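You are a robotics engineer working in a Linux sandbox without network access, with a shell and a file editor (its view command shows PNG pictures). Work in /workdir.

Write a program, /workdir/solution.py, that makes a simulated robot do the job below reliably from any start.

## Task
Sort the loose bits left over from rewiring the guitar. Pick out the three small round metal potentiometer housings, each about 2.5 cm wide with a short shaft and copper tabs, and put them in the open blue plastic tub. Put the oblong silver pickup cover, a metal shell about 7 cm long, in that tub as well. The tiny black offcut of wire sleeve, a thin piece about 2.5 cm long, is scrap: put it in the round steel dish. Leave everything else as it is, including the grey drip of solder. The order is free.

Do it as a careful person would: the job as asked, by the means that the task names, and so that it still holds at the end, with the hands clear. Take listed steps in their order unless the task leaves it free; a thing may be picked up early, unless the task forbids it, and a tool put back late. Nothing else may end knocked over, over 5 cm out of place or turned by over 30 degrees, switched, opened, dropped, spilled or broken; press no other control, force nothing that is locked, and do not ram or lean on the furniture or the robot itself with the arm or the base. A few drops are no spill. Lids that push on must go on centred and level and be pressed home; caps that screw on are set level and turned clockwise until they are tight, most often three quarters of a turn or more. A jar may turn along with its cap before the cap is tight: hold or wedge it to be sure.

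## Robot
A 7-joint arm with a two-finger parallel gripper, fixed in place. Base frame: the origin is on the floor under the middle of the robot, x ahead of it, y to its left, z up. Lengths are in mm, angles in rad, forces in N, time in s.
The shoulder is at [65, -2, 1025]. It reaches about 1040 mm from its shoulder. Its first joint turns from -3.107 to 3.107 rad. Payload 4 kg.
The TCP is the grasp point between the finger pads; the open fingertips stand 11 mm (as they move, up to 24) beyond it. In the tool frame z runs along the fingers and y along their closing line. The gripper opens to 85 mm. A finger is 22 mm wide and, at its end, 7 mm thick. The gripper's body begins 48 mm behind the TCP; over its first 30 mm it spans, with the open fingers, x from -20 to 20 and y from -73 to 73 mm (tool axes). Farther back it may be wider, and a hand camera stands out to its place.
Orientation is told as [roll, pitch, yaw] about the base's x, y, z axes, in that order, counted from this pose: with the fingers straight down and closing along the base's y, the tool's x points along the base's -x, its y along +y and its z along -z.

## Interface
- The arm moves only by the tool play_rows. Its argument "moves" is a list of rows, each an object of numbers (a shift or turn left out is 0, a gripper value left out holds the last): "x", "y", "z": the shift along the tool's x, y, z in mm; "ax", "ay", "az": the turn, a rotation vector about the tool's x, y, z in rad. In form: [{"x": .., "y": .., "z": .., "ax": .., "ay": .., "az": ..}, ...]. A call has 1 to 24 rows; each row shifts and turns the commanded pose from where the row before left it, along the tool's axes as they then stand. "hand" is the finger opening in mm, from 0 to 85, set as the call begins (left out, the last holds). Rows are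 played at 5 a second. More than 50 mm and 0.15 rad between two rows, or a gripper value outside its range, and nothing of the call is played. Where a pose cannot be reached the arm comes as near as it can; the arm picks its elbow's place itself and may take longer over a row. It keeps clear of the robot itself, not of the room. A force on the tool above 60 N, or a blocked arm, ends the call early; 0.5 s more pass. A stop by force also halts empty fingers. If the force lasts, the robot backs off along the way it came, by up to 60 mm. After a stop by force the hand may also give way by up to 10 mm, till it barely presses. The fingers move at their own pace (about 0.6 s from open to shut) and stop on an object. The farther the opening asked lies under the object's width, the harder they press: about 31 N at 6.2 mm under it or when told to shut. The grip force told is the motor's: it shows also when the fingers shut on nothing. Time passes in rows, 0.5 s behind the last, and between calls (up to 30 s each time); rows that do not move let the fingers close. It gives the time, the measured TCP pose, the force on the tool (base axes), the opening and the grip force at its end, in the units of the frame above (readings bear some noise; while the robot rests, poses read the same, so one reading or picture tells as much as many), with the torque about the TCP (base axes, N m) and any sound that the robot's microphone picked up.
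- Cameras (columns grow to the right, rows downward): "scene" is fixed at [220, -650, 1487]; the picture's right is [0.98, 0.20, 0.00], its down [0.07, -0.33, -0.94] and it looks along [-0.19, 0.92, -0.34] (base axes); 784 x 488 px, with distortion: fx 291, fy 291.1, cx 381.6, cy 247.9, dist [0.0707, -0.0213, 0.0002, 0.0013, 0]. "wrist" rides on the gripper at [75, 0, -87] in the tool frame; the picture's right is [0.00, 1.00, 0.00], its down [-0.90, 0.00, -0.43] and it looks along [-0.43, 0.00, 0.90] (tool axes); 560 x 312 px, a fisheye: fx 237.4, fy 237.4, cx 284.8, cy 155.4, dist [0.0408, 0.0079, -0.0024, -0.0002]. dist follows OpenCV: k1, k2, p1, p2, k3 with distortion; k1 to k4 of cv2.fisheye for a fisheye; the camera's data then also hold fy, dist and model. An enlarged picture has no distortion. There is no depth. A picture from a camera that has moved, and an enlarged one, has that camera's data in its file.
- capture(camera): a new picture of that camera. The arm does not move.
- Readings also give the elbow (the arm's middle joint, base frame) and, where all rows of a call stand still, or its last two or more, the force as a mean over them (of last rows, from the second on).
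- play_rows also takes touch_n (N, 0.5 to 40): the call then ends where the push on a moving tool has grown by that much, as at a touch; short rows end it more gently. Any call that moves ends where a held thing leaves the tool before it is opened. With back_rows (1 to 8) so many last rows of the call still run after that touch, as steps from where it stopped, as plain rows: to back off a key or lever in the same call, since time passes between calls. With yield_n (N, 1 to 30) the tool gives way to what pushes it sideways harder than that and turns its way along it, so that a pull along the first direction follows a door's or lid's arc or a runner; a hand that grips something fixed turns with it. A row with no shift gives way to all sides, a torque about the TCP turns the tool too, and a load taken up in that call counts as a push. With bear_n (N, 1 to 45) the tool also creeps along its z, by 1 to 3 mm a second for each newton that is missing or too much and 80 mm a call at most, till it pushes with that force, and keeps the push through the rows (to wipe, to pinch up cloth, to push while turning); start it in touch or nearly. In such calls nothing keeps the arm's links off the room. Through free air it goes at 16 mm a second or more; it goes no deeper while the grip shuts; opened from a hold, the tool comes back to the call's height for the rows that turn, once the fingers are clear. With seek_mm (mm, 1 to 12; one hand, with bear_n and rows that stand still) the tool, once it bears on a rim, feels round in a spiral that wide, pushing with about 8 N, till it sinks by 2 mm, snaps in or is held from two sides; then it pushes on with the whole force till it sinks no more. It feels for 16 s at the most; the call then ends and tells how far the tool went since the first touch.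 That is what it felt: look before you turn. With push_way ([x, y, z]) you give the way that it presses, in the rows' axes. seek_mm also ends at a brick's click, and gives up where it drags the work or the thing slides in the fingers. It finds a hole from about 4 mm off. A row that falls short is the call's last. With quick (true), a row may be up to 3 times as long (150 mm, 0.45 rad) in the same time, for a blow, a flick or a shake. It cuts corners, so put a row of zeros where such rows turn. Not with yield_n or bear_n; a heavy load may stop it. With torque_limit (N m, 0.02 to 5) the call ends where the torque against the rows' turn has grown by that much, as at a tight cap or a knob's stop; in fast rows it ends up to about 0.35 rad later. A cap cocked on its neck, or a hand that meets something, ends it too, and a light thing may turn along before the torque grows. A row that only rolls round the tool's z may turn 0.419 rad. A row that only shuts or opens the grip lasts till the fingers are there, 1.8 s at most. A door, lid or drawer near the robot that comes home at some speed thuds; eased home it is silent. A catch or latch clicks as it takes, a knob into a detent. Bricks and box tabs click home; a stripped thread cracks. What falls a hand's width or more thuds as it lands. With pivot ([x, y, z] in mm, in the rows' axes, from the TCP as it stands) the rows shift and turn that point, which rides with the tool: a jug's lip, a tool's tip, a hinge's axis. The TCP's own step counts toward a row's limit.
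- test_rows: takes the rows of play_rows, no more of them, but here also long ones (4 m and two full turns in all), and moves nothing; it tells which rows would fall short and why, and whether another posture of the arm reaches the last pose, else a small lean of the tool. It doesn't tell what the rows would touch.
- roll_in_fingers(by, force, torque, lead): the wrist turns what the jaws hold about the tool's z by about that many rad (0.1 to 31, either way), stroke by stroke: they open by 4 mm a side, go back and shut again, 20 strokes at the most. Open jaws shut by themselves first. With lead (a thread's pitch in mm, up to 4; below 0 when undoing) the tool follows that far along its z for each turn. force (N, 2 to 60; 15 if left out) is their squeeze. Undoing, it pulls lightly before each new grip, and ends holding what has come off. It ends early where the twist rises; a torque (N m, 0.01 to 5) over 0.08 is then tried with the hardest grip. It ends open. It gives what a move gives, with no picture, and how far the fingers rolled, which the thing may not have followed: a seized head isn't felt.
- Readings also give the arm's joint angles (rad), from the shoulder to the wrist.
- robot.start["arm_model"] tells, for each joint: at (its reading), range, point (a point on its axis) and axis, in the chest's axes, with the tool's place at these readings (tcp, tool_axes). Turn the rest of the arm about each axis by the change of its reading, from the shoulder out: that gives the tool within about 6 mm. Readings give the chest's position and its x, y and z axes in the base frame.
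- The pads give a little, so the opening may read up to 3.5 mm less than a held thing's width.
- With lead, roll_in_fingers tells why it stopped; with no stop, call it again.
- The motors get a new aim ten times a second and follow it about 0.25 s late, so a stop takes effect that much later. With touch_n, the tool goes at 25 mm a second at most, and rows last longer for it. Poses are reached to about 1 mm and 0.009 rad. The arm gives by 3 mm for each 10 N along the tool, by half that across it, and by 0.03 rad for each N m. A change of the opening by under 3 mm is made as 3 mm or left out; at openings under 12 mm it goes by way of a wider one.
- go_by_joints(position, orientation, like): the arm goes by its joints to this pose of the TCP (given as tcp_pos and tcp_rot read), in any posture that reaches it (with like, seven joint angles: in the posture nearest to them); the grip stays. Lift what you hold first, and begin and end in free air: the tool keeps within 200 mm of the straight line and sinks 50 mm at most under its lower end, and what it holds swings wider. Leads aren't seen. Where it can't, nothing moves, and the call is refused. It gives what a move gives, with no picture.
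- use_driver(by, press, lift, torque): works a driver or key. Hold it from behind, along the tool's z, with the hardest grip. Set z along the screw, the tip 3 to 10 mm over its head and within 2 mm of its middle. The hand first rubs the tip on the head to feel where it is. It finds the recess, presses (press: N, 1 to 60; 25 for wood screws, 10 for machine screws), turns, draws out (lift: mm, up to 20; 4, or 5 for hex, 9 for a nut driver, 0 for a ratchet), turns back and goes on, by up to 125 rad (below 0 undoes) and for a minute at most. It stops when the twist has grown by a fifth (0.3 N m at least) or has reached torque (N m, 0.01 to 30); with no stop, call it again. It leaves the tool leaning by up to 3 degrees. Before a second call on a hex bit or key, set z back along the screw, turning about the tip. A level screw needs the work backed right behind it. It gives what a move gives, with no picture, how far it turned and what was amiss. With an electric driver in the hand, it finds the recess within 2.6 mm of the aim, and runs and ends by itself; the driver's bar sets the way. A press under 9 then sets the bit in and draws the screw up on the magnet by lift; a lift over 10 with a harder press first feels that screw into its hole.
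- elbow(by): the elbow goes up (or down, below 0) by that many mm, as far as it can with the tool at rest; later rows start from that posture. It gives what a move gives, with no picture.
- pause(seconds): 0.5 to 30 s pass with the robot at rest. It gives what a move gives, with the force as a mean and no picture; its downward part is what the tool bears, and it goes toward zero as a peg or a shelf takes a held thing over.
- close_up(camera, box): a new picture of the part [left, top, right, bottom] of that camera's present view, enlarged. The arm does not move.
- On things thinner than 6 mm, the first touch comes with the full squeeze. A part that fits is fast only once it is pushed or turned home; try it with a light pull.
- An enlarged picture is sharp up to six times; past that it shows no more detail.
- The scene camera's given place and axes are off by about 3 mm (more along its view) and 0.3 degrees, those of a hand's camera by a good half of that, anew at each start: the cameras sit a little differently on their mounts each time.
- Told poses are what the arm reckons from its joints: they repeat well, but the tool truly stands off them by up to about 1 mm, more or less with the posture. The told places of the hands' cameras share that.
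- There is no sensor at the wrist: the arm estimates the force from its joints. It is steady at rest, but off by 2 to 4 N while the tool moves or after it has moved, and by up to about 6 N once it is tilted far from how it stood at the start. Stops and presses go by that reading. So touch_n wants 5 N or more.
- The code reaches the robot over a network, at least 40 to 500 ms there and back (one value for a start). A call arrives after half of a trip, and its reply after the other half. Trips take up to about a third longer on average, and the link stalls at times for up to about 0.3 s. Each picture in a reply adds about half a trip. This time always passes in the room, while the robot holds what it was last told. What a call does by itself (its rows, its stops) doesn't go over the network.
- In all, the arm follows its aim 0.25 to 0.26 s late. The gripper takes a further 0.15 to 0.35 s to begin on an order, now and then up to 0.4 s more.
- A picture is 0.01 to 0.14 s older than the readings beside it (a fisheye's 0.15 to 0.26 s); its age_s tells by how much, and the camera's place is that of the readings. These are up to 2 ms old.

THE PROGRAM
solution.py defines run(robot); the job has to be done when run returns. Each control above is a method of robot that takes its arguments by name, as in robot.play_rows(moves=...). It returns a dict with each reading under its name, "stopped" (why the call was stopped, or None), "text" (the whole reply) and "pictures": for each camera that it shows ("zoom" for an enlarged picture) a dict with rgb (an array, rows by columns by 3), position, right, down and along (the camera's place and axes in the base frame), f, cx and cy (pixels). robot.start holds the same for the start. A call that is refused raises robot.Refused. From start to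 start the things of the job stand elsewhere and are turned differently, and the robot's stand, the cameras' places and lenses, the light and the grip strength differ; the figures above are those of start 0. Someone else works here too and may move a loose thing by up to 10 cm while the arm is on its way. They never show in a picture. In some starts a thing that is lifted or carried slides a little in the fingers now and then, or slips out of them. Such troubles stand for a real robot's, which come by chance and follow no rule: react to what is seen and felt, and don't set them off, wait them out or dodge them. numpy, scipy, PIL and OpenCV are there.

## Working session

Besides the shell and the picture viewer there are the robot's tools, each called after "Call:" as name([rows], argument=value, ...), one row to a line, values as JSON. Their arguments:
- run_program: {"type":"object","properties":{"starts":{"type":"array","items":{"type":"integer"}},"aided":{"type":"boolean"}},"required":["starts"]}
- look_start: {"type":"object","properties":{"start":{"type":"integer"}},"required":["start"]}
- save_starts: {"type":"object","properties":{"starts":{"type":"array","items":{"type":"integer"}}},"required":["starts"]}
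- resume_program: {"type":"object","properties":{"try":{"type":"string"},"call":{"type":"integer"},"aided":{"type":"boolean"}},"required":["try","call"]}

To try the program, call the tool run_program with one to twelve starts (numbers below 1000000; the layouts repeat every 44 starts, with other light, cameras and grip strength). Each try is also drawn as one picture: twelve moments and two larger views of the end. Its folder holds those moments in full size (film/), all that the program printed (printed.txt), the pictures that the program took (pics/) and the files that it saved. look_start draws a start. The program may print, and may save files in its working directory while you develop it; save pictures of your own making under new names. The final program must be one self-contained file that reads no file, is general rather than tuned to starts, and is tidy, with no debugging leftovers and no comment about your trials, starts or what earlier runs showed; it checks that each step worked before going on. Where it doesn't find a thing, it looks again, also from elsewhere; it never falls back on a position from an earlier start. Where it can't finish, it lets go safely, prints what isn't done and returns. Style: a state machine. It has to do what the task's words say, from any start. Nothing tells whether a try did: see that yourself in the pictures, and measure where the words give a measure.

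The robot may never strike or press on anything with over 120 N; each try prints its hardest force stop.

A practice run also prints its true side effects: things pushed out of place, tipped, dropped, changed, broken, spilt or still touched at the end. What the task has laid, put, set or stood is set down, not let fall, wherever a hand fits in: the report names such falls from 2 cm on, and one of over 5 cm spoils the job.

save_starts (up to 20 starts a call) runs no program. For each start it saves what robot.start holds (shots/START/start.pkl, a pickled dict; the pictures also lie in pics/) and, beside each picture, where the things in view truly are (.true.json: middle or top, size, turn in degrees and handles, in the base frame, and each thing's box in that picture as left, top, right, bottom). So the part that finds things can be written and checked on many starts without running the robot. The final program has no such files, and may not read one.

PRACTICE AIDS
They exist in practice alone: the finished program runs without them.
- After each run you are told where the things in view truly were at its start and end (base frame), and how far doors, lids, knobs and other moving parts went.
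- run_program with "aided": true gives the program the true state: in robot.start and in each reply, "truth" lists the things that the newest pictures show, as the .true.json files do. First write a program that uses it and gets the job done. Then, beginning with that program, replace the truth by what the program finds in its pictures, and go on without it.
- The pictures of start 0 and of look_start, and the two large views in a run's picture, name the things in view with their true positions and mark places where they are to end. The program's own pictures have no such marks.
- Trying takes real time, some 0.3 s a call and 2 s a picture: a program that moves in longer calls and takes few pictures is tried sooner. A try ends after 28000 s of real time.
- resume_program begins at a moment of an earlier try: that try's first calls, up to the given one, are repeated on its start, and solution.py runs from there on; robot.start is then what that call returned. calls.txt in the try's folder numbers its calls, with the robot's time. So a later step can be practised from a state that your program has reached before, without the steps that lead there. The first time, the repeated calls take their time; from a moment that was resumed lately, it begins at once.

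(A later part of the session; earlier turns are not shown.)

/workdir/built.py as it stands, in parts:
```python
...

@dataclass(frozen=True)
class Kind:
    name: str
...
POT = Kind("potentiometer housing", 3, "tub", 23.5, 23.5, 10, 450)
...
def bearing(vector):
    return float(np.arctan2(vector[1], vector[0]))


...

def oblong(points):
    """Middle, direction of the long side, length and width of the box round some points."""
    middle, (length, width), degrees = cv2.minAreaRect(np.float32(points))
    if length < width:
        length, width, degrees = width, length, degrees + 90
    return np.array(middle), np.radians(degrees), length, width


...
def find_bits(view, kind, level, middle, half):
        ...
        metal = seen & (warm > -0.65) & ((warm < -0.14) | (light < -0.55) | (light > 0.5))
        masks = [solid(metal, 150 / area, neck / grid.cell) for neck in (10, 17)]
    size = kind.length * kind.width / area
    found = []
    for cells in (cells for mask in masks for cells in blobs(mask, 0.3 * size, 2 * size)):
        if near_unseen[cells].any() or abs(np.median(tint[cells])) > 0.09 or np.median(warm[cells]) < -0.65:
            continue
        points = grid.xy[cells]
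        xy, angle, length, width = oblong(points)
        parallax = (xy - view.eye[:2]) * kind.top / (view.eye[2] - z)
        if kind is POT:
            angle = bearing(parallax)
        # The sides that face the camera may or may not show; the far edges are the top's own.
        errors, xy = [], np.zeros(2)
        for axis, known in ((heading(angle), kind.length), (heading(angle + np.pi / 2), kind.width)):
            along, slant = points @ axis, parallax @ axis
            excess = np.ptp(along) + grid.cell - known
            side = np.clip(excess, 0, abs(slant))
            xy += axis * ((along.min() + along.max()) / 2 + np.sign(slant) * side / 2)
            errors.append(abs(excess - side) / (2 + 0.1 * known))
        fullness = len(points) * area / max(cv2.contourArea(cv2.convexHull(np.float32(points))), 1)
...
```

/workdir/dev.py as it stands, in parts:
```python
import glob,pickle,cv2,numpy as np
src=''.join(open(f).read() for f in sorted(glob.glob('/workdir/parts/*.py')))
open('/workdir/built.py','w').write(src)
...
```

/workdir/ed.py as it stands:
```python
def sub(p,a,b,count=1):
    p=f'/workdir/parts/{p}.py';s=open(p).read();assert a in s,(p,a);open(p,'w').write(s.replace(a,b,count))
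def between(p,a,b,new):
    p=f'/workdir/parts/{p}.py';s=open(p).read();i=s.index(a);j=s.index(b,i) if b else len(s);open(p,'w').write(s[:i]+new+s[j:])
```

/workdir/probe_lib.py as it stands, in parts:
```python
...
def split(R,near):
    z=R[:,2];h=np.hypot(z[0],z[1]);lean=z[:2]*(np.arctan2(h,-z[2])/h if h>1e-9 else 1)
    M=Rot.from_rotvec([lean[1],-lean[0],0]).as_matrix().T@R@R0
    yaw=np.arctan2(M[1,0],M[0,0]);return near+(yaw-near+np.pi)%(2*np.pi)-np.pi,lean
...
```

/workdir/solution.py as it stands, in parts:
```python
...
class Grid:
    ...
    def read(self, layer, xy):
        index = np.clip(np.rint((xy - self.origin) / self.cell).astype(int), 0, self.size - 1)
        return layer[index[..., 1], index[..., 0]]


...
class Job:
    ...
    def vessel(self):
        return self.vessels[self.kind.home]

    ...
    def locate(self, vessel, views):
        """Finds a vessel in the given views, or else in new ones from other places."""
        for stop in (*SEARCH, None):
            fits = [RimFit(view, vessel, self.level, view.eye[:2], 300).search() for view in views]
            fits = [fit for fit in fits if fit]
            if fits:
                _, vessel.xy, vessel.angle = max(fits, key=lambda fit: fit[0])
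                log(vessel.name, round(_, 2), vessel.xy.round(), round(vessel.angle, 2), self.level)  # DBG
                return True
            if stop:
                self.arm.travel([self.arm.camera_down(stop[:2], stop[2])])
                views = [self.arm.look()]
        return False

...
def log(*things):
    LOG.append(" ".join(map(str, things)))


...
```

```bash
cd /workdir && cat > mkfinal.py <<'EOF'
import glob, re
text = "".join(open(f).read() for f in sorted(glob.glob('/workdir/parts/*.py')) if '90_debug' not in f)
lines = [l for l in text.split("\n") if not l.rstrip().endswith("# DBG")]
text = re.sub(r"\n{4,}", "\n\n\n", "\n".join(lines)).rstrip() + "\n"
compile(text, "solution.py", "exec")
open('/workdir/solution.py', 'w').write(text)
print(len(text.split("\n")), max(map(len, text.split("\n"))))
EOF
python3 - <<'EOF'
import sys; sys.path.insert(0,'/workdir')
from ed import *
sub('60_job', '''                _, vessel.xy, vessel.angle = max(fits, key=lambda fit: fit[0])
                log(vessel.name, round(_, 2), vessel.xy.round(), round(vessel.angle, 2), self.level)  # DBG''',
'''                _, vessel.xy, vessel.angle = max(fits, key=lambda fit: fit[0])
                log(vessel.name, vessel.xy.round(), round(vessel.angle, 2), self.level)  # DBG''')
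EOF
python3 mkfinal.py; grep -nE 'log\(|record\(|TRACK|STATE|DBG|open\(|pickle|truth' solution.py; python3 -m pyflakes solution.py 2>&1 | head; python3 -m pycodestyle --max-line-length=120 solution.py 2>&1 | head; grep -n '#' solution.py | cut -c1-170
```

```text
1344 118
189:        red, green, blue = np.log(rgb + 6).transpose(2, 0, 1)
190:        warm, tint, light = red - blue, green - (red + blue) / 2, np.log(rgb.mean(2) + 6)
python3.13: No module named pyflakes
python3.13: No module named pycodestyle
24:    top: float      # height of the face that shows from above
25:    area: float     # as seen from above
59:# ---------------------------------------------------------------- the hand
60:#
61:# A pose is six numbers: the TCP's place, the hand's yaw (not wrapped, so that it tells how
62:# the wrist is wound) and its lean, the level vector by which the fingers point off plumb.
147:# ---------------------------------------------------------------- pictures
201:        # 0 on the cloth, over 1 on a thing
248:# ---------------------------------------------------------------- finding things
296:    angle: float        # of the long side, or of a pot's tabs
297:    misfit: float       # under 1 for a thing that lies as it should, under 2 for a tumbled one
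300:    confirmed: bool = False     # by a second view
310:        black = -light - 1.5 * np.minimum(warm, 0)      # dark, or grey where it shines
325:        # The sides that face the camera may or may not show; the far edges are the top's own.
346:            # Unlike a stretch of cable, the offcut has a gap beyond each end and cloth along its sides.
375:    taper: float        # how far the foot stands in from the rim
379:    contents: list = field(default_factory=list)    # patches of points, one a square mm, in its own axes
554:# ---------------------------------------------------------------- the arm
563:    SWIVEL = 1.3                # of the elbow about the line from shoulder to wrist, from upright
680:            self.follow([shifted(self.pose, 0.6 * (self.HOME[:3] - self.pose[:3]) + 30 * UP)])      # for another try
710:# ---------------------------------------------------------------- planning
712:APPROACH = 65               # length of the straight way in to a grasp
713:SIDE_STEP = 80              # between two looks at a bit
714:RIM_MARGIN = 13             # by which a load clears a vessel's rim
715:BARRED = 1000               # the cost of what can't be done
730:    turn: float         # of the closing line, from square across the bit
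731:    width: float        # that is held
732:    face: float         # length of the flat side that a pad meets
733:    further: float      # opening that is needed beyond the width
745:# Places in the tub, along and across from its middle, that leave room for the last bit.
752:    pose: np.ndarray    # with the open fingertips on the bench
769:            squared = bit.angle + wrap(pose[3] - bit.angle, np.pi / 2)      # by the pads, as they shut
924:                # A knuckle that comes down on the rim only ends the descent a little early.
971:# ---------------------------------------------------------------- the job
973:# Where the hand stops to look over the bench, as (x, y, the way that the camera faces).
980:MOUNTED = 15                # a look-alike this far over the bench is part of something else
981:MOST_TRIES = 10             # at taking a bit, for each bit that is wanted
994:        self.level_doubt = 11                       # till the bench has been felt
995:        self.hints = {kind: [] for kind in KINDS}   # places where bits are thought to lie
996:        self.upsets = {kind: [] for kind in KINDS}  # places where a bit may have tumbled
997:        self.brought = dict.fromkeys(KINDS, 0)      # let go in or over their vessel
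998:        self.stacked = dict.fromkeys(KINDS, 0)      # of these, set on top of others
999:        self.sorted = dict.fromkeys(KINDS, 0)       # and seen to lie there
1007:    # ---- helpers
1096:    # ---- states
1104:        self.arm.set_fingers(20)        # a narrow hand slips past the lead
1245:            if moved is None:       # it has gone, or the hand hides it
1260:        allowed = 16 if len(self.blocked_spots) < 2 else 26     # in a full vessel, on top of the rest
```

```bash
cd /workdir && python3 - <<'EOF'
import ast, collections
src=open('solution.py').read(); tree=ast.parse(src)
loads=collections.Counter(); 
for n in ast.walk(tree):
    if isinstance(n,ast.Name) and isinstance(n.ctx,ast.Load): loads[n.id]+=1
    if isinstance(n,ast.Attribute) and isinstance(n.ctx,ast.Load): loads[n.attr]+=1
for n in ast.walk(tree):
    if isinstance(n,(ast.FunctionDef,ast.ClassDef)) and not loads[n.name] and n.name not in('run','__init__'): print('unused def',n.name)
    if isinstance(n,ast.alias) and not loads[n.asname or n.name]: print('unused import',n.name)
    if isinstance(n,ast.Attribute) and isinstance(n.ctx,ast.Store) and not loads[n.attr]: print('unused attr',n.attr)
    if isinstance(n,ast.Name) and isinstance(n.ctx,ast.Store) and not loads[n.id] and n.id!='_': print('unused name',n.id)
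    if isinstance(n,ast.FunctionDef):
        st={m.id for m in ast.walk(n) if isinstance(m,ast.Name) and isinstance(m.ctx,ast.Store)}|{a.arg for a in n.args.args}
        ld={m.id for m in ast.walk(n) if isinstance(m,ast.Name) and isinstance(m.ctx,ast.Load)}
        if st-ld-{'_','self'}: print(n.name,st-ld)
EOF
sed -n 556,562p solution.py; sed -n 612,690p solution.py; tail -30 solution.py; md5sum solution.py
```

```text
find_bits {'length', 'width'}
class Arm:
    """Moves the hand through poses and takes pictures with it.

    A lead hangs from the ceiling between the robot and the tub, so the arm works with its
    elbow swung out to the right and bows round it.
    """
    UPPER_ARM, FOREARM, HAND = 421, 314, 310
    @staticmethod
    def _rows(poses):
        axes = axes_of(poses)
        shifts = np.einsum("nij,ni->nj", axes[:-1], np.diff(poses[:, :3], axis=0))
        turns = Rotation.from_matrix(np.swapaxes(axes[:-1], 1, 2) @ axes[1:]).as_rotvec()
        return [dict(zip(("x", "y", "z", "ax", "ay", "az"), row)) for row in np.hstack([shifts, turns]).tolist()]

    def follow(self, waypoints, step=40, **options):
        """Goes through the waypoints; tells whether the hand got to the last one."""
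        poses = interpolate([self.pose, *waypoints], step)[1:]
        for first in range(0, len(poses), 20):
            chunk = poses[first:first + 20]
            rows = self._rows(interpolate([self.pose, *chunk], 49, 0.149))
            self.readings = self.robot.play_rows(moves=rows + [{}], **options)
            self.yaw = chunk[:, 3].mean()
            error = self.pose - chunk[-1]
            if self.readings["stopped"] or np.linalg.norm(error[:3]) > 5 or np.linalg.norm(error[3:]) > 0.05:
                return False
        return True

    def travel(self, waypoints, **options):
        """Follows a long way in legs: the elbow drifts as the hand moves, and is swung back between them."""
        poses = interpolate([self.pose, *waypoints], 30, 0.1)
        steps = np.diff(poses, axis=0)
        _, wrist, bend, _ = self.posture(poses)
        stretching = abs(np.diff(np.linalg.norm(wrist - self.shoulder, axis=1))) / np.clip(bend[1:], 0.3, 1.5)
        drift = np.cumsum(np.linalg.norm(steps[:, :3], axis=1) / 1500 + stretching / 400 + abs(steps[:, 3]) / 5
                          + 1.2 * np.linalg.norm(steps[:, 4:], axis=1))
        for leg in np.split(poses[1:], np.flatnonzero(np.diff(drift // 0.35)) + 1):
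            if not self.swing_elbow() or self.lost_load or not self.follow(leg, 45, **options):
                return False
        return self.swing_elbow() and not self.lost_load

    def swing_elbow(self):
        """Brings the elbow back to its place. One that has drifted over the top is fetched by way of home."""
        for _ in range(3):
            wanted, wrist, _, _ = self.posture(self.pose)
            right = np.cross(wrist - self.shoulder, UP)
            if (self.readings["elbow"] - self.shoulder) @ right < 0.15 * (wanted - self.shoulder) @ right:
                self.go_home()
                return False
            off = wanted[2] - self.readings["elbow"][2]
            if abs(off) < 25:
                break
            self.readings = self.robot.elbow(by=float(off))
        return True

    def touch_down(self, pose, doubt):
        """Sinks through a pose till something is felt; tells how far over the pose that was, or None."""
        if self.follow([shifted(pose, (doubt + 4) * UP)], 20, touch_n=10):
            if self.follow([shifted(pose, -(doubt + 8) * UP)], 1.5, touch_n=6):
                return None
        return self.pose[2] - pose[2]

    def set_fingers(self, opening):
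        self.readings = self.robot.play_rows(moves=[{}] * 5, hand=float(opening))

    def go_home(self):
        """Takes the working posture. The arm first swings to the front as it is, which frees it of the lead."""
        start, axis = self.pose, self.shoulder[:2]
        swing = min(self.azimuth(self.HOME[:2]) - self.azimuth(start[:2]), 0)
        self.follow([pose_of((*(axis + (start[:2] - axis) @ level_axes(turn)), max(start[2], self.HOME[2])),
                             start[3] + turn, start[4:] @ level_axes(turn)) for turn in np.linspace(0, swing, 6)])
        angles = Rotation.from_matrix(axes_of(self.HOME) @ TOOL_DOWN).as_euler("xyz")
        try:
            self.readings = self.robot.go_by_joints(
                position=self.HOME[:3].tolist(), orientation=angles.tolist(), like=self.HOME_JOINTS)
        except self.robot.Refused:
            self.follow([shifted(self.pose, 0.6 * (self.HOME[:3] - self.pose[:3]) + 30 * UP)])      # for another try
            return False
        self.yaw = self.HOME[3]
        return not self.readings["stopped"]

    def camera_down(self, xy, facing):
        """The pose over xy, clear of all on the bench, in which the camera looks straight down."""
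        return pose_of((*xy, self.HOME[2]), facing - np.pi, CAMERA_TILT * heading(facing))

    def look(self, box=None):
        if box is None:
        self.go([self.arm.HOME], 85)
        return self.report

    def after_refusal(self, state):
        """The state that ends the job safely from here."""
        self.tries = {kind: MOST_TRIES * kind.count for kind in KINDS}
        self.reviewed = True
        if self.planner is None or state in (self.put_back, self.park):
            return self.report
        return self.put_back if self.arm.load else self.park

    def report(self):
        for kind in KINDS:
            if self.sorted[kind] < kind.count:
                print(f"Not done: {kind.count - self.sorted[kind]} of {kind.count} {kind.name}(s) "
                      f"not seen in the {kind.home}.")
        if all(self.sorted[kind] == kind.count for kind in KINDS):
            print("Done: the pots and the cover are in the tub, the offcut is in the dish.")
        return None


def run(robot):
    job = Job(robot)
    state = job.prepare
    while state:
        try:
            state = state()
        except robot.Refused as refusal:
            print(f"The robot refused a call: {refusal}")
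            state = job.after_refusal(state)
86c1247cb0e28370f33767f7705fd928  solution.py
```

```bash
cd /workdir && grep -n 'oblong' parts/*.py && python3 - <<'EOF'
import sys; sys.path.insert(0,'/workdir')
from ed import *
between('30_find','def oblong(points):','@dataclass\nclass Sighting','''def long_side(points):
    """The direction of the long side of the box round some points."""
    _, (length, width), degrees = cv2.minAreaRect(np.float32(points))
    return np.radians(degrees + 90 * (length < width))


''')
sub('30_find','''        xy, angle, length, width = oblong(points)
        parallax = (xy - view.eye[:2]) * kind.top / (view.eye[2] - z)
        if kind is POT:
            angle = bearing(parallax)
''','''        parallax = (points.mean(0) - view.eye[:2]) * kind.top / (view.eye[2] - z)
        angle = bearing(parallax) if kind is POT else long_side(points)
''')
EOF
cp built.py built_prev.py; python3 -c "import dev"; diff built_prev.py built.py; sed -n 1,40p dev.py
```

```text
parts/30_find.py:37:def oblong(points):
parts/30_find.py:74:        xy, angle, length, width = oblong(points)
284,289c284,287
< def oblong(points):
<     """Middle, direction of the long side, length and width of the box round some points."""
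<     middle, (length, width), degrees = cv2.minAreaRect(np.float32(points))
<     if length < width:
<         length, width, degrees = width, length, degrees + 90
<     return np.array(middle), np.radians(degrees), length, width
---
> def long_side(points):
>     """The direction of the long side of the box round some points."""
>     _, (length, width), degrees = cv2.minAreaRect(np.float32(points))
>     return np.radians(degrees + 90 * (length < width))
321,324c319,320
<         xy, angle, length, width = oblong(points)
<         parallax = (xy - view.eye[:2]) * kind.top / (view.eye[2] - z)
<         if kind is POT:
<             angle = bearing(parallax)
---
>         parallax = (points.mean(0) - view.eye[:2]) * kind.top / (view.eye[2] - z)
>         angle = bearing(parallax) if kind is POT else long_side(points)
1070c1066
<                 log(vessel.name, round(_, 2), vessel.xy.round(), round(vessel.angle, 2), self.level)  # DBG
---
>                 log(vessel.name, vessel.xy.round(), round(vessel.angle, 2), self.level)  # DBG
import glob,pickle,cv2,numpy as np
src=''.join(open(f).read() for f in sorted(glob.glob('/workdir/parts/*.py')))
open('/workdir/built.py','w').write(src)
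from built import *
STARTS=[1,3,5,10,13,16,19,21,30]
def load(s):
    o,t,tops=pickle.load(open(f'/workdir/runs/006_start{s}/survey.pkl','rb'))
    return o,t,tops
def overlay(v):
    im=v.picture['rgb'][...,::-1].copy()
    im[v.odd>1]=(im[v.odd>1]*0.5+[0,0,120]).astype(np.uint8);im[~v.valid]=(im[~v.valid]*0.5+[100,0,0]).astype(np.uint8)
    return im
def recs(run): return pickle.load(open(glob.glob(f'/workdir/runs/{run}/records.pkl')[0],'rb'))
def sheet(ims,cols=3,out='m1.png',h=None):
    ims=[cv2.resize(i,(int(i.shape[1]*(h or 312)/i.shape[0]),h or 312),interpolation=cv2.INTER_AREA) for i in ims]
    w=max(i.shape[1] for i in ims); ims=[np.pad(i,((0,0),(0,w-i.shape[1]),(0,0))) for i in ims]
    while len(ims)%cols: ims.append(ims[0]*0)
    cv2.imwrite('/workdir/'+out,np.vstack([np.hstack(ims[i:i+cols]) for i in range(0,len(ims),cols)]))
def show(run,idx,cols=3,h=None,out='m1.png'):
    r=recs(run);ims=[]
    for i in idx:
        im=r[i][1]['rgb'][...,::-1].copy();cv2.putText(im,f'{i} {r[i][0]}',(5,18),0,0.6,(0,255,255),2);ims.append(im)
    sheet(ims,cols,out,h)
def view_of(r): return View(r[1],r[2],r[3],r[4])
def ortho(v,mid,half,z=760,cell=1):
    g=Grid(mid,half,cell);s,*c=v.lay(g,z,*v.picture['rgb'].transpose(2,0,1))
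    return np.ascontiguousarray(np.uint8(np.dstack(c[::-1])*(0.5+0.5*s[...,None])))
```

```bash
cd /workdir && python3 mkfinal.py && md5sum solution.py
```

```text
1340 118
4bc98188908acb51c6bb8f34b0365a13  solution.py
```

Call:
run_program(starts=[430859,31155,520833,598269,239388])

```text
start 430859: the program ran to its end; ended at 372 s after 233 calls; force stops 0; side effects: none; picture: runs/028_start430859/film.png
truly, at the start (base frame, mm): spare pot middle [530.0, 360.0, 770.0], turned -180.0 degrees; parts tub middle [330.0, 620.0, 782.0], turned -90.0 degrees; spare pot middle [455.0, 295.0, 770.0], turned -44.0 degrees; spare pot middle [651.0, 226.0, 770.0], turned 141.0 degrees; pickup cover middle [747.0, 255.0, 767.0], turned -90.0 degrees; steel parts dish middle [350.0, 350.0, 781.0], turned 180.0 degrees; soldering iron switch middle [442.0, -3.0, 846.0], slid to 0.0 (shut 0.0, open 8.0); soldering iron middle [447.0, 22.0, 835.0], turned -11.0 degrees; soldering stand middle [449.0, 36.0, 804.0], turned 169.0 degrees; dry tip sponge middle [464.0, 112.0, 811.0], turned 169.0 degrees; soldering iron cord middle [497.0, 48.0, 767.0]; soldering iron plug middle [360.0, 121.0, 783.0], turned -10.0 degrees; marker pen middle [290.0, -27.0, 766.0], turned -172.0 degrees; marker pen cap middle [284.0, 19.0, 767.0], turned -172.0 degrees; extension socket middle [368.0, 165.0, 783.0], turned -10.0 degrees; wiring jig middle [640.0, -160.0, 777.0], turned -180.0 degrees
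truly, at the end (base frame, mm): spare pot middle [330.0, 619.0, 774.0], turned 178.0 degrees; parts tub middle [330.0, 619.0, 782.0], turned -90.0 degrees; spare pot middle [313.0, 652.0, 774.0], turned -82.0 degrees; spare pot middle [350.0, 658.0, 774.0], turned 108.0 degrees; pickup cover middle [332.0, 589.0, 771.0], turned 0.0 degrees; sleeve offcut middle [334.0, 368.0, 776.0], turned 134.0 degrees; steel parts dish middle [350.0, 350.0, 781.0], turned 180.0 degrees; soldering iron middle [447.0, 22.0, 835.0], turned -11.0 degrees; dry tip sponge middle [464.0, 112.0, 811.0], turned 169.0 degrees; soldering stand middle [449.0, 36.0, 804.0], turned 169.0 degrees; soldering iron plug middle [360.0, 121.0, 783.0], turned -10.0 degrees; extension socket middle [368.0, 165.0, 783.0], turned -10.0 degrees; soldering iron cord middle [497.0, 48.0, 767.0]; marker pen cap middle [284.0, 19.0, 767.0], turned -172.0 degrees; marker pen middle [290.0, -27.0, 766.0], turned -172.0 degrees; wiring jig middle [640.0, -160.0, 777.0], turned -180.0 degrees
truly, parts that move: soldering iron switch slides from 0 (shut) to 8 (open) mm: 0 at the start, 0 to 0 on the way, 0 at the end; drill chuck turns from 0 (shut) to 360 (open) degrees: 0 at the start, 0 to 0 on the way, 0 at the end; amplifier power switch turns from -22 (shut) to 22 (open) degrees: -22 at the start, -22 to -22 on the way, -22 at the end; drill clutch ring turns from 0 (shut) to 180 (open) degrees: 0 at the start, 0 to 0 on the way, 0 at the end; drill trigger slides from 0 (shut) to 7 (open) mm: -0 at the start, -0 to -0 on the way, -0 at the end; drill battery release latch turns from 0 (shut) to 12 (open) degrees: -0 at the start, -0 to -0 on the way, -0 at the end; drill direction switch slides from -4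 (shut) to 4 (open) mm: -4 at the start, -4 to -4 on the way, -4 at the end; fifth string tuning peg turns from 0 (shut) to 360 (open) degrees: 0 at the start, 0 to 0 on the way, 0 at the end
Done: the pots and the cover are in the tub, the offcut is in the dish.

start 31155: the program ran to its end; ended at 396 s after 252 calls; force stops 0; side effects: none; picture: runs/028_start31155/film.png
truly, at the start (base frame, mm): spare pot middle [530.0, 360.0, 770.0], turned 180.0 degrees; parts tub middle [330.0, 620.0, 782.0], turned -90.0 degrees; spare pot middle [545.0, 295.0, 770.0], turned 39.0 degrees; spare pot middle [699.0, 250.0, 770.0], turned -24.0 degrees; pickup cover middle [779.0, 255.0, 767.0], turned -101.0 degrees; steel parts dish middle [350.0, 350.0, 781.0], turned 180.0 degrees; soldering iron switch middle [442.0, -3.0, 846.0], slid to 0.0 (shut 0.0, open 8.0); soldering iron middle [447.0, 22.0, 835.0], turned -11.0 degrees; dry tip sponge middle [464.0, 111.0, 811.0], turned 169.0 degrees; soldering stand middle [449.0, 36.0, 804.0], turned 169.0 degrees; soldering iron cord middle [497.0, 48.0, 767.0]; soldering iron plug middle [360.0, 120.0, 783.0], turned -10.0 degrees; extension socket middle [368.0, 165.0, 783.0], turned -10.0 degrees; wiring jig middle [640.0, -160.0, 777.0], turned 180.0 degrees; marker pen middle [290.0, -27.0, 766.0], turned -172.0 degrees; marker pen cap middle [284.0, 19.0, 767.0], turned -172.0 degrees
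truly, at the end (base frame, mm): spare pot middle [328.0, 618.0, 774.0], turned 178.0 degrees; parts tub middle [330.0, 620.0, 782.0], turned -90.0 degrees; spare pot middle [347.0, 653.0, 774.0], turned 72.0 degrees; spare pot middle [308.0, 654.0, 774.0], turned 74.0 degrees; pickup cover middle [328.0, 589.0, 771.0], turned 0.0 degrees; sleeve offcut middle [348.0, 362.0, 776.0], turned 90.0 degrees; steel parts dish middle [350.0, 350.0, 781.0], turned 180.0 degrees; soldering iron middle [447.0, 22.0, 835.0], turned -11.0 degrees; dry tip sponge middle [464.0, 111.0, 811.0], turned 169.0 degrees; soldering stand middle [449.0, 36.0, 804.0], turned 169.0 degrees; soldering iron plug middle [360.0, 120.0, 783.0], turned -10.0 degrees; extension socket middle [368.0, 165.0, 783.0], turned -10.0 degrees; soldering iron cord middle [497.0, 48.0, 767.0]; marker pen cap middle [284.0, 19.0, 767.0], turned -172.0 degrees; marker pen middle [290.0, -27.0, 766.0], turned -172.0 degrees; wiring jig middle [640.0, -160.0, 777.0], turned 180.0 degrees
truly, parts that move: soldering iron switch slides from 0 (shut) to 8 (open) mm: 0 at the start, 0 to 0 on the way, 0 at the end; drill chuck turns from 0 (shut) to 360 (open) degrees: 0 at the start, 0 to 0 on the way, 0 at the end; amplifier power switch turns from -22 (shut) to 22 (open) degrees: -22 at the start, -22 to -22 on the way, -22 at the end; drill clutch ring turns from 0 (shut) to 180 (open) degrees: 0 at the start, 0 to 0 on the way, 0 at the end; drill trigger slides from 0 (shut) to 7 (open) mm: -0 at the start, -0 to -0 on the way, -0 at the end; drill battery release latch turns from 0 (shut) to 12 (open) degrees: -0 at the start, -0 to -0 on the way, -0 at the end; drill direction switch slides from -4 (shut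) to 4 (open) mm: -4 at the start, -4 to -4 on the way, -4 at the end; sixth string tuning peg turns from 0 (shut) to 360 (open) degrees: 0 at the start, 0 to 0 on the way, 0 at the end
Done: the pots and the cover are in the tub, the offcut is in the dish.

start 520833: the program ran to its end; ended at 369 s after 243 calls; force stops 0; side effects: none; picture: runs/028_start520833/film.png
truly, at the start (base frame, mm): spare pot middle [656.0, 129.0, 770.0], turned 155.0 degrees; parts tub middle [330.0, 570.0, 782.0], turned -90.0 degrees; spare pot middle [458.0, 301.0, 770.0], turned 151.0 degrees; spare pot middle [522.0, 269.0, 770.0], turned -133.0 degrees; pickup cover middle [628.0, 291.0, 767.0], turned 5.0 degrees; steel parts dish middle [350.0, 300.0, 781.0], turned 180.0 degrees; angled jack plug middle [443.0, 426.0, 766.0], turned 85.0 degrees; extension socket middle [368.0, 115.0, 783.0], turned -10.0 degrees; soldering iron plug middle [360.0, 71.0, 783.0], turned -10.0 degrees; dry tip sponge middle [464.0, 62.0, 811.0], turned 169.0 degrees; small pick bag middle [503.0, 528.0, 769.0], turned 175.0 degrees; guitar lead middle [547.0, 533.0, 764.0]; soldering iron switch middle [442.0, -53.0, 846.0], slid to 0.0 (shut 0.0, open 8.0); soldering stand middle [449.0, -14.0, 804.0], turned 169.0 degrees; soldering iron middle [447.0, -28.0, 835.0], turned -11.0 degrees; drill chuck middle [768.0, 367.0, 958.0], turned to 0.0 degrees (shut 0.0, open 360.0)
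truly, at the end (base frame, mm): spare pot middle [350.0, 603.0, 774.0], turned 104.0 degrees; parts tub middle [330.0, 570.0, 782.0], turned -90.0 degrees; spare pot middle [309.0, 601.0, 774.0], turned 110.0 degrees; spare pot middle [337.0, 572.0, 774.0], turned 2.0 degrees; pickup cover middle [330.0, 538.0, 771.0], turned 0.0 degrees; sleeve offcut middle [345.0, 313.0, 776.0], turned -61.0 degrees; steel parts dish middle [350.0, 300.0, 781.0], turned -180.0 degrees; dry tip sponge middle [464.0, 62.0, 811.0], turned 169.0 degrees; soldering iron middle [447.0, -28.0, 835.0], turned -11.0 degrees; extension socket middle [368.0, 115.0, 783.0], turned -10.0 degrees; soldering iron plug middle [360.0, 71.0, 783.0], turned -10.0 degrees; soldering stand middle [449.0, -14.0, 804.0], turned 169.0 degrees; soldering iron cord middle [497.0, -2.0, 767.0]; marker pen cap middle [284.0, -31.0, 767.0], turned -172.0 degrees; marker pen middle [290.0, -77.0, 766.0], turned -172.0 degrees; drill chuck middle [768.0, 367.0, 958.0], turned to 0.0 degrees (shut 0.0, open 360.0)
truly, parts that move: soldering iron switch slides from 0 (shut) to 8 (open) mm: 0 at the start, 0 to 0 on the way, 0 at the end; drill chuck turns from 0 (shut) to 360 (open) degrees: 0 at the start, 0 to 0 on the way, 0 at the end; drill clutch ring turns from 0 (shut) to 180 (open) degrees: 0 at the start, 0 to 0 on the way, 0 at the end; drill trigger slides from 0 (shut) to 7 (open) mm: -0 at the start, -0 to -0 on the way, -0 at the end; drill battery release latch turns from 0 (shut) to 12 (open) degrees: -0 at the start, -0 to -0 on the way, -0 at the end; sixth string tuning peg turns from 0 (shut) to 360 (open) degrees: 0 at the start, 0 to 0 on the way, 0 at the end; drill direction switch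 slides from -4 (shut) to 4 (open) mm: -4 at the start, -4 to -4 on the way, -4 at the end; fifth string tuning peg turns from 0 (shut) to 360 (open) degrees: 0 at the start, 0 to 0 on the way, 0 at the end
Done: the pots and the cover are in the tub, the offcut is in the dish.

start 598269: the program ran to its end; ended at 392 s after 256 calls; force stops 0; side effects: none; picture: runs/028_start598269/film.png
truly, at the start (base frame, mm): spare pot middle [656.0, 257.0, 770.0], turned -85.0 degrees; parts tub middle [330.0, 520.0, 782.0], turned -90.0 degrees; spare pot middle [520.0, 216.0, 770.0], turned -7.0 degrees; spare pot middle [664.0, 131.0, 770.0], turned 87.0 degrees; pickup cover middle [597.0, 216.0, 767.0], turned 51.0 degrees; steel parts dish middle [350.0, 250.0, 781.0], turned 180.0 degrees; angled jack plug middle [443.0, 376.0, 766.0], turned 85.0 degrees; extension lead middle [195.0, 255.0, 1494.0]; extension socket middle [368.0, 65.0, 783.0], turned -10.0 degrees; small pick bag middle [503.0, 478.0, 769.0], turned 175.0 degrees; soldering iron plug middle [360.0, 20.0, 783.0], turned -10.0 degrees; dry tip sponge middle [464.0, 11.0, 811.0], turned 169.0 degrees; guitar lead middle [547.0, 483.0, 764.0]
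truly, at the end (base frame, mm): spare pot middle [353.0, 489.0, 774.0], turned 95.0 degrees; parts tub middle [330.0, 520.0, 782.0], turned -90.0 degrees; spare pot middle [329.0, 523.0, 774.0], turned 2.0 degrees; spare pot middle [311.0, 491.0, 774.0], turned 72.0 degrees; pickup cover middle [329.0, 552.0, 771.0], turned 0.0 degrees; sleeve offcut middle [358.0, 250.0, 776.0], turned 0.0 degrees; steel parts dish middle [350.0, 250.0, 781.0], turned 180.0 degrees; dry tip sponge middle [464.0, 11.0, 811.0], turned 169.0 degrees; extension socket middle [368.0, 65.0, 783.0], turned -10.0 degrees; soldering iron switch middle [442.0, -103.0, 846.0], slid to 0.0 (shut 0.0, open 8.0); soldering iron plug middle [360.0, 20.0, 783.0], turned -10.0 degrees; soldering iron middle [446.0, -78.0, 835.0], turned -11.0 degrees; soldering stand middle [449.0, -64.0, 804.0], turned 169.0 degrees; soldering iron cord middle [497.0, -52.0, 767.0]; marker pen cap middle [284.0, -81.0, 767.0], turned -172.0 degrees; angled jack plug middle [443.0, 376.0, 766.0], turned 85.0 degrees
truly, parts that move: soldering iron switch slides from 0 (shut) to 8 (open) mm: 0 at the start, 0 to 0 on the way, 0 at the end; drill chuck turns from 0 (shut) to 360 (open) degrees: 0 at the start, 0 to 0 on the way, 0 at the end; drill clutch ring turns from 0 (shut) to 180 (open) degrees: 0 at the start, 0 to 0 on the way, 0 at the end; drill trigger slides from 0 (shut) to 7 (open) mm: -0 at the start, -0 to -0 on the way, -0 at the end; drill battery release latch turns from 0 (shut) to 12 (open) degrees: -0 at the start, -0 to -0 on the way, -0 at the end; tuner power key slides from 0 (shut) to 2 (open) mm: -0 at the start, -0 to -0 on the way, -0 at the end; sixth string tuning peg turns from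 0 (shut) to 360 (open) degrees: 0 at the start, 0 to 0 on the way, 0 at the end; drill direction switch slides from -4 (shut) to 4 (open) mm: -4 at the start, -4 to -4 on the way, -4 at the end
Done: the pots and the cover are in the tub, the offcut is in the dish.

start 239388: the program ran to its end; ended at 392 s after 270 calls; force stops 0; side effects: none; picture: runs/028_start239388/film.png
truly, at the start (base frame, mm): spare pot middle [481.0, 306.0, 770.0], turned -8.0 degrees; parts tub middle [330.0, 570.0, 782.0], turned -90.0 degrees; spare pot middle [701.0, 208.0, 770.0], turned 97.0 degrees; spare pot middle [648.0, 220.0, 770.0], turned 70.0 degrees; pickup cover middle [732.0, 283.0, 767.0], turned -23.0 degrees; steel parts dish middle [350.0, 300.0, 781.0], turned 180.0 degrees; dry tip sponge middle [464.0, 61.0, 811.0], turned 169.0 degrees; extension socket middle [368.0, 115.0, 783.0], turned -10.0 degrees; soldering iron plug middle [360.0, 70.0, 783.0], turned -10.0 degrees; soldering iron middle [447.0, -28.0, 835.0], turned -11.0 degrees; soldering stand middle [449.0, -14.0, 804.0], turned 169.0 degrees; soldering iron cord middle [497.0, -2.0, 767.0]; marker pen cap middle [284.0, -31.0, 767.0], turned -172.0 degrees; angled jack plug middle [443.0, 426.0, 766.0], turned 85.0 degrees; marker pen middle [290.0, -77.0, 766.0], turned -172.0 degrees; drill chuck middle [768.0, 367.0, 958.0], turned to 0.0 degrees (shut 0.0, open 360.0)
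truly, at the end (base frame, mm): spare pot middle [336.0, 573.0, 774.0], turned -3.0 degrees; parts tub middle [330.0, 570.0, 782.0], turned -90.0 degrees; spare pot middle [311.0, 538.0, 774.0], turned 108.0 degrees; spare pot middle [352.0, 537.0, 774.0], turned 92.0 degrees; pickup cover middle [333.0, 607.0, 771.0], turned 18.0 degrees; sleeve offcut middle [350.0, 307.0, 776.0], turned -90.0 degrees; steel parts dish middle [350.0, 300.0, 781.0], turned 180.0 degrees; dry tip sponge middle [464.0, 61.0, 811.0], turned 169.0 degrees; soldering iron middle [447.0, -28.0, 835.0], turned -11.0 degrees; extension socket middle [368.0, 115.0, 783.0], turned -10.0 degrees; soldering iron plug middle [360.0, 70.0, 783.0], turned -10.0 degrees; soldering stand middle [449.0, -14.0, 804.0], turned 169.0 degrees; soldering iron cord middle [497.0, -2.0, 767.0]; marker pen cap middle [284.0, -31.0, 767.0], turned -172.0 degrees; marker pen middle [290.0, -77.0, 766.0], turned -172.0 degrees; drill chuck middle [768.0, 367.0, 958.0], turned to 0.0 degrees (shut 0.0, open 360.0)
truly, parts that move: drill chuck turns from 0 (shut) to 360 (open) degrees: 0 at the start, 0 to 0 on the way, 0 at the end; drill clutch ring turns from 0 (shut) to 180 (open) degrees: 0 at the start, 0 to 0 on the way, 0 at the end; drill trigger slides from 0 (shut) to 7 (open) mm: -0 at the start, -0 to -0 on the way, -0 at the end; drill battery release latch turns from 0 (shut) to 12 (open) degrees: -0 at the start, -0 to -0 on the way, -0 at the end; tuner power key slides from 0 (shut) to 2 (open) mm: -0 at the start, -0 to -0 on the way, -0 at the end; drill direction switch slides from -4 (shut) to 4 (open) mm: -4 at the start, -4 to -4 on the way, -4 at the end; sixth string tuning peg turns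 from 0 (shut) to 360 (open) degrees: 0 at the start, 0 to 0 on the way, 0 at the end; fifth string tuning peg turns from 0 (shut) to 360 (open) degrees: 0 at the start, 0 to 0 on the way, 0 at the end
Done: the pots and the cover are in the tub, the offcut is in the dish.
```

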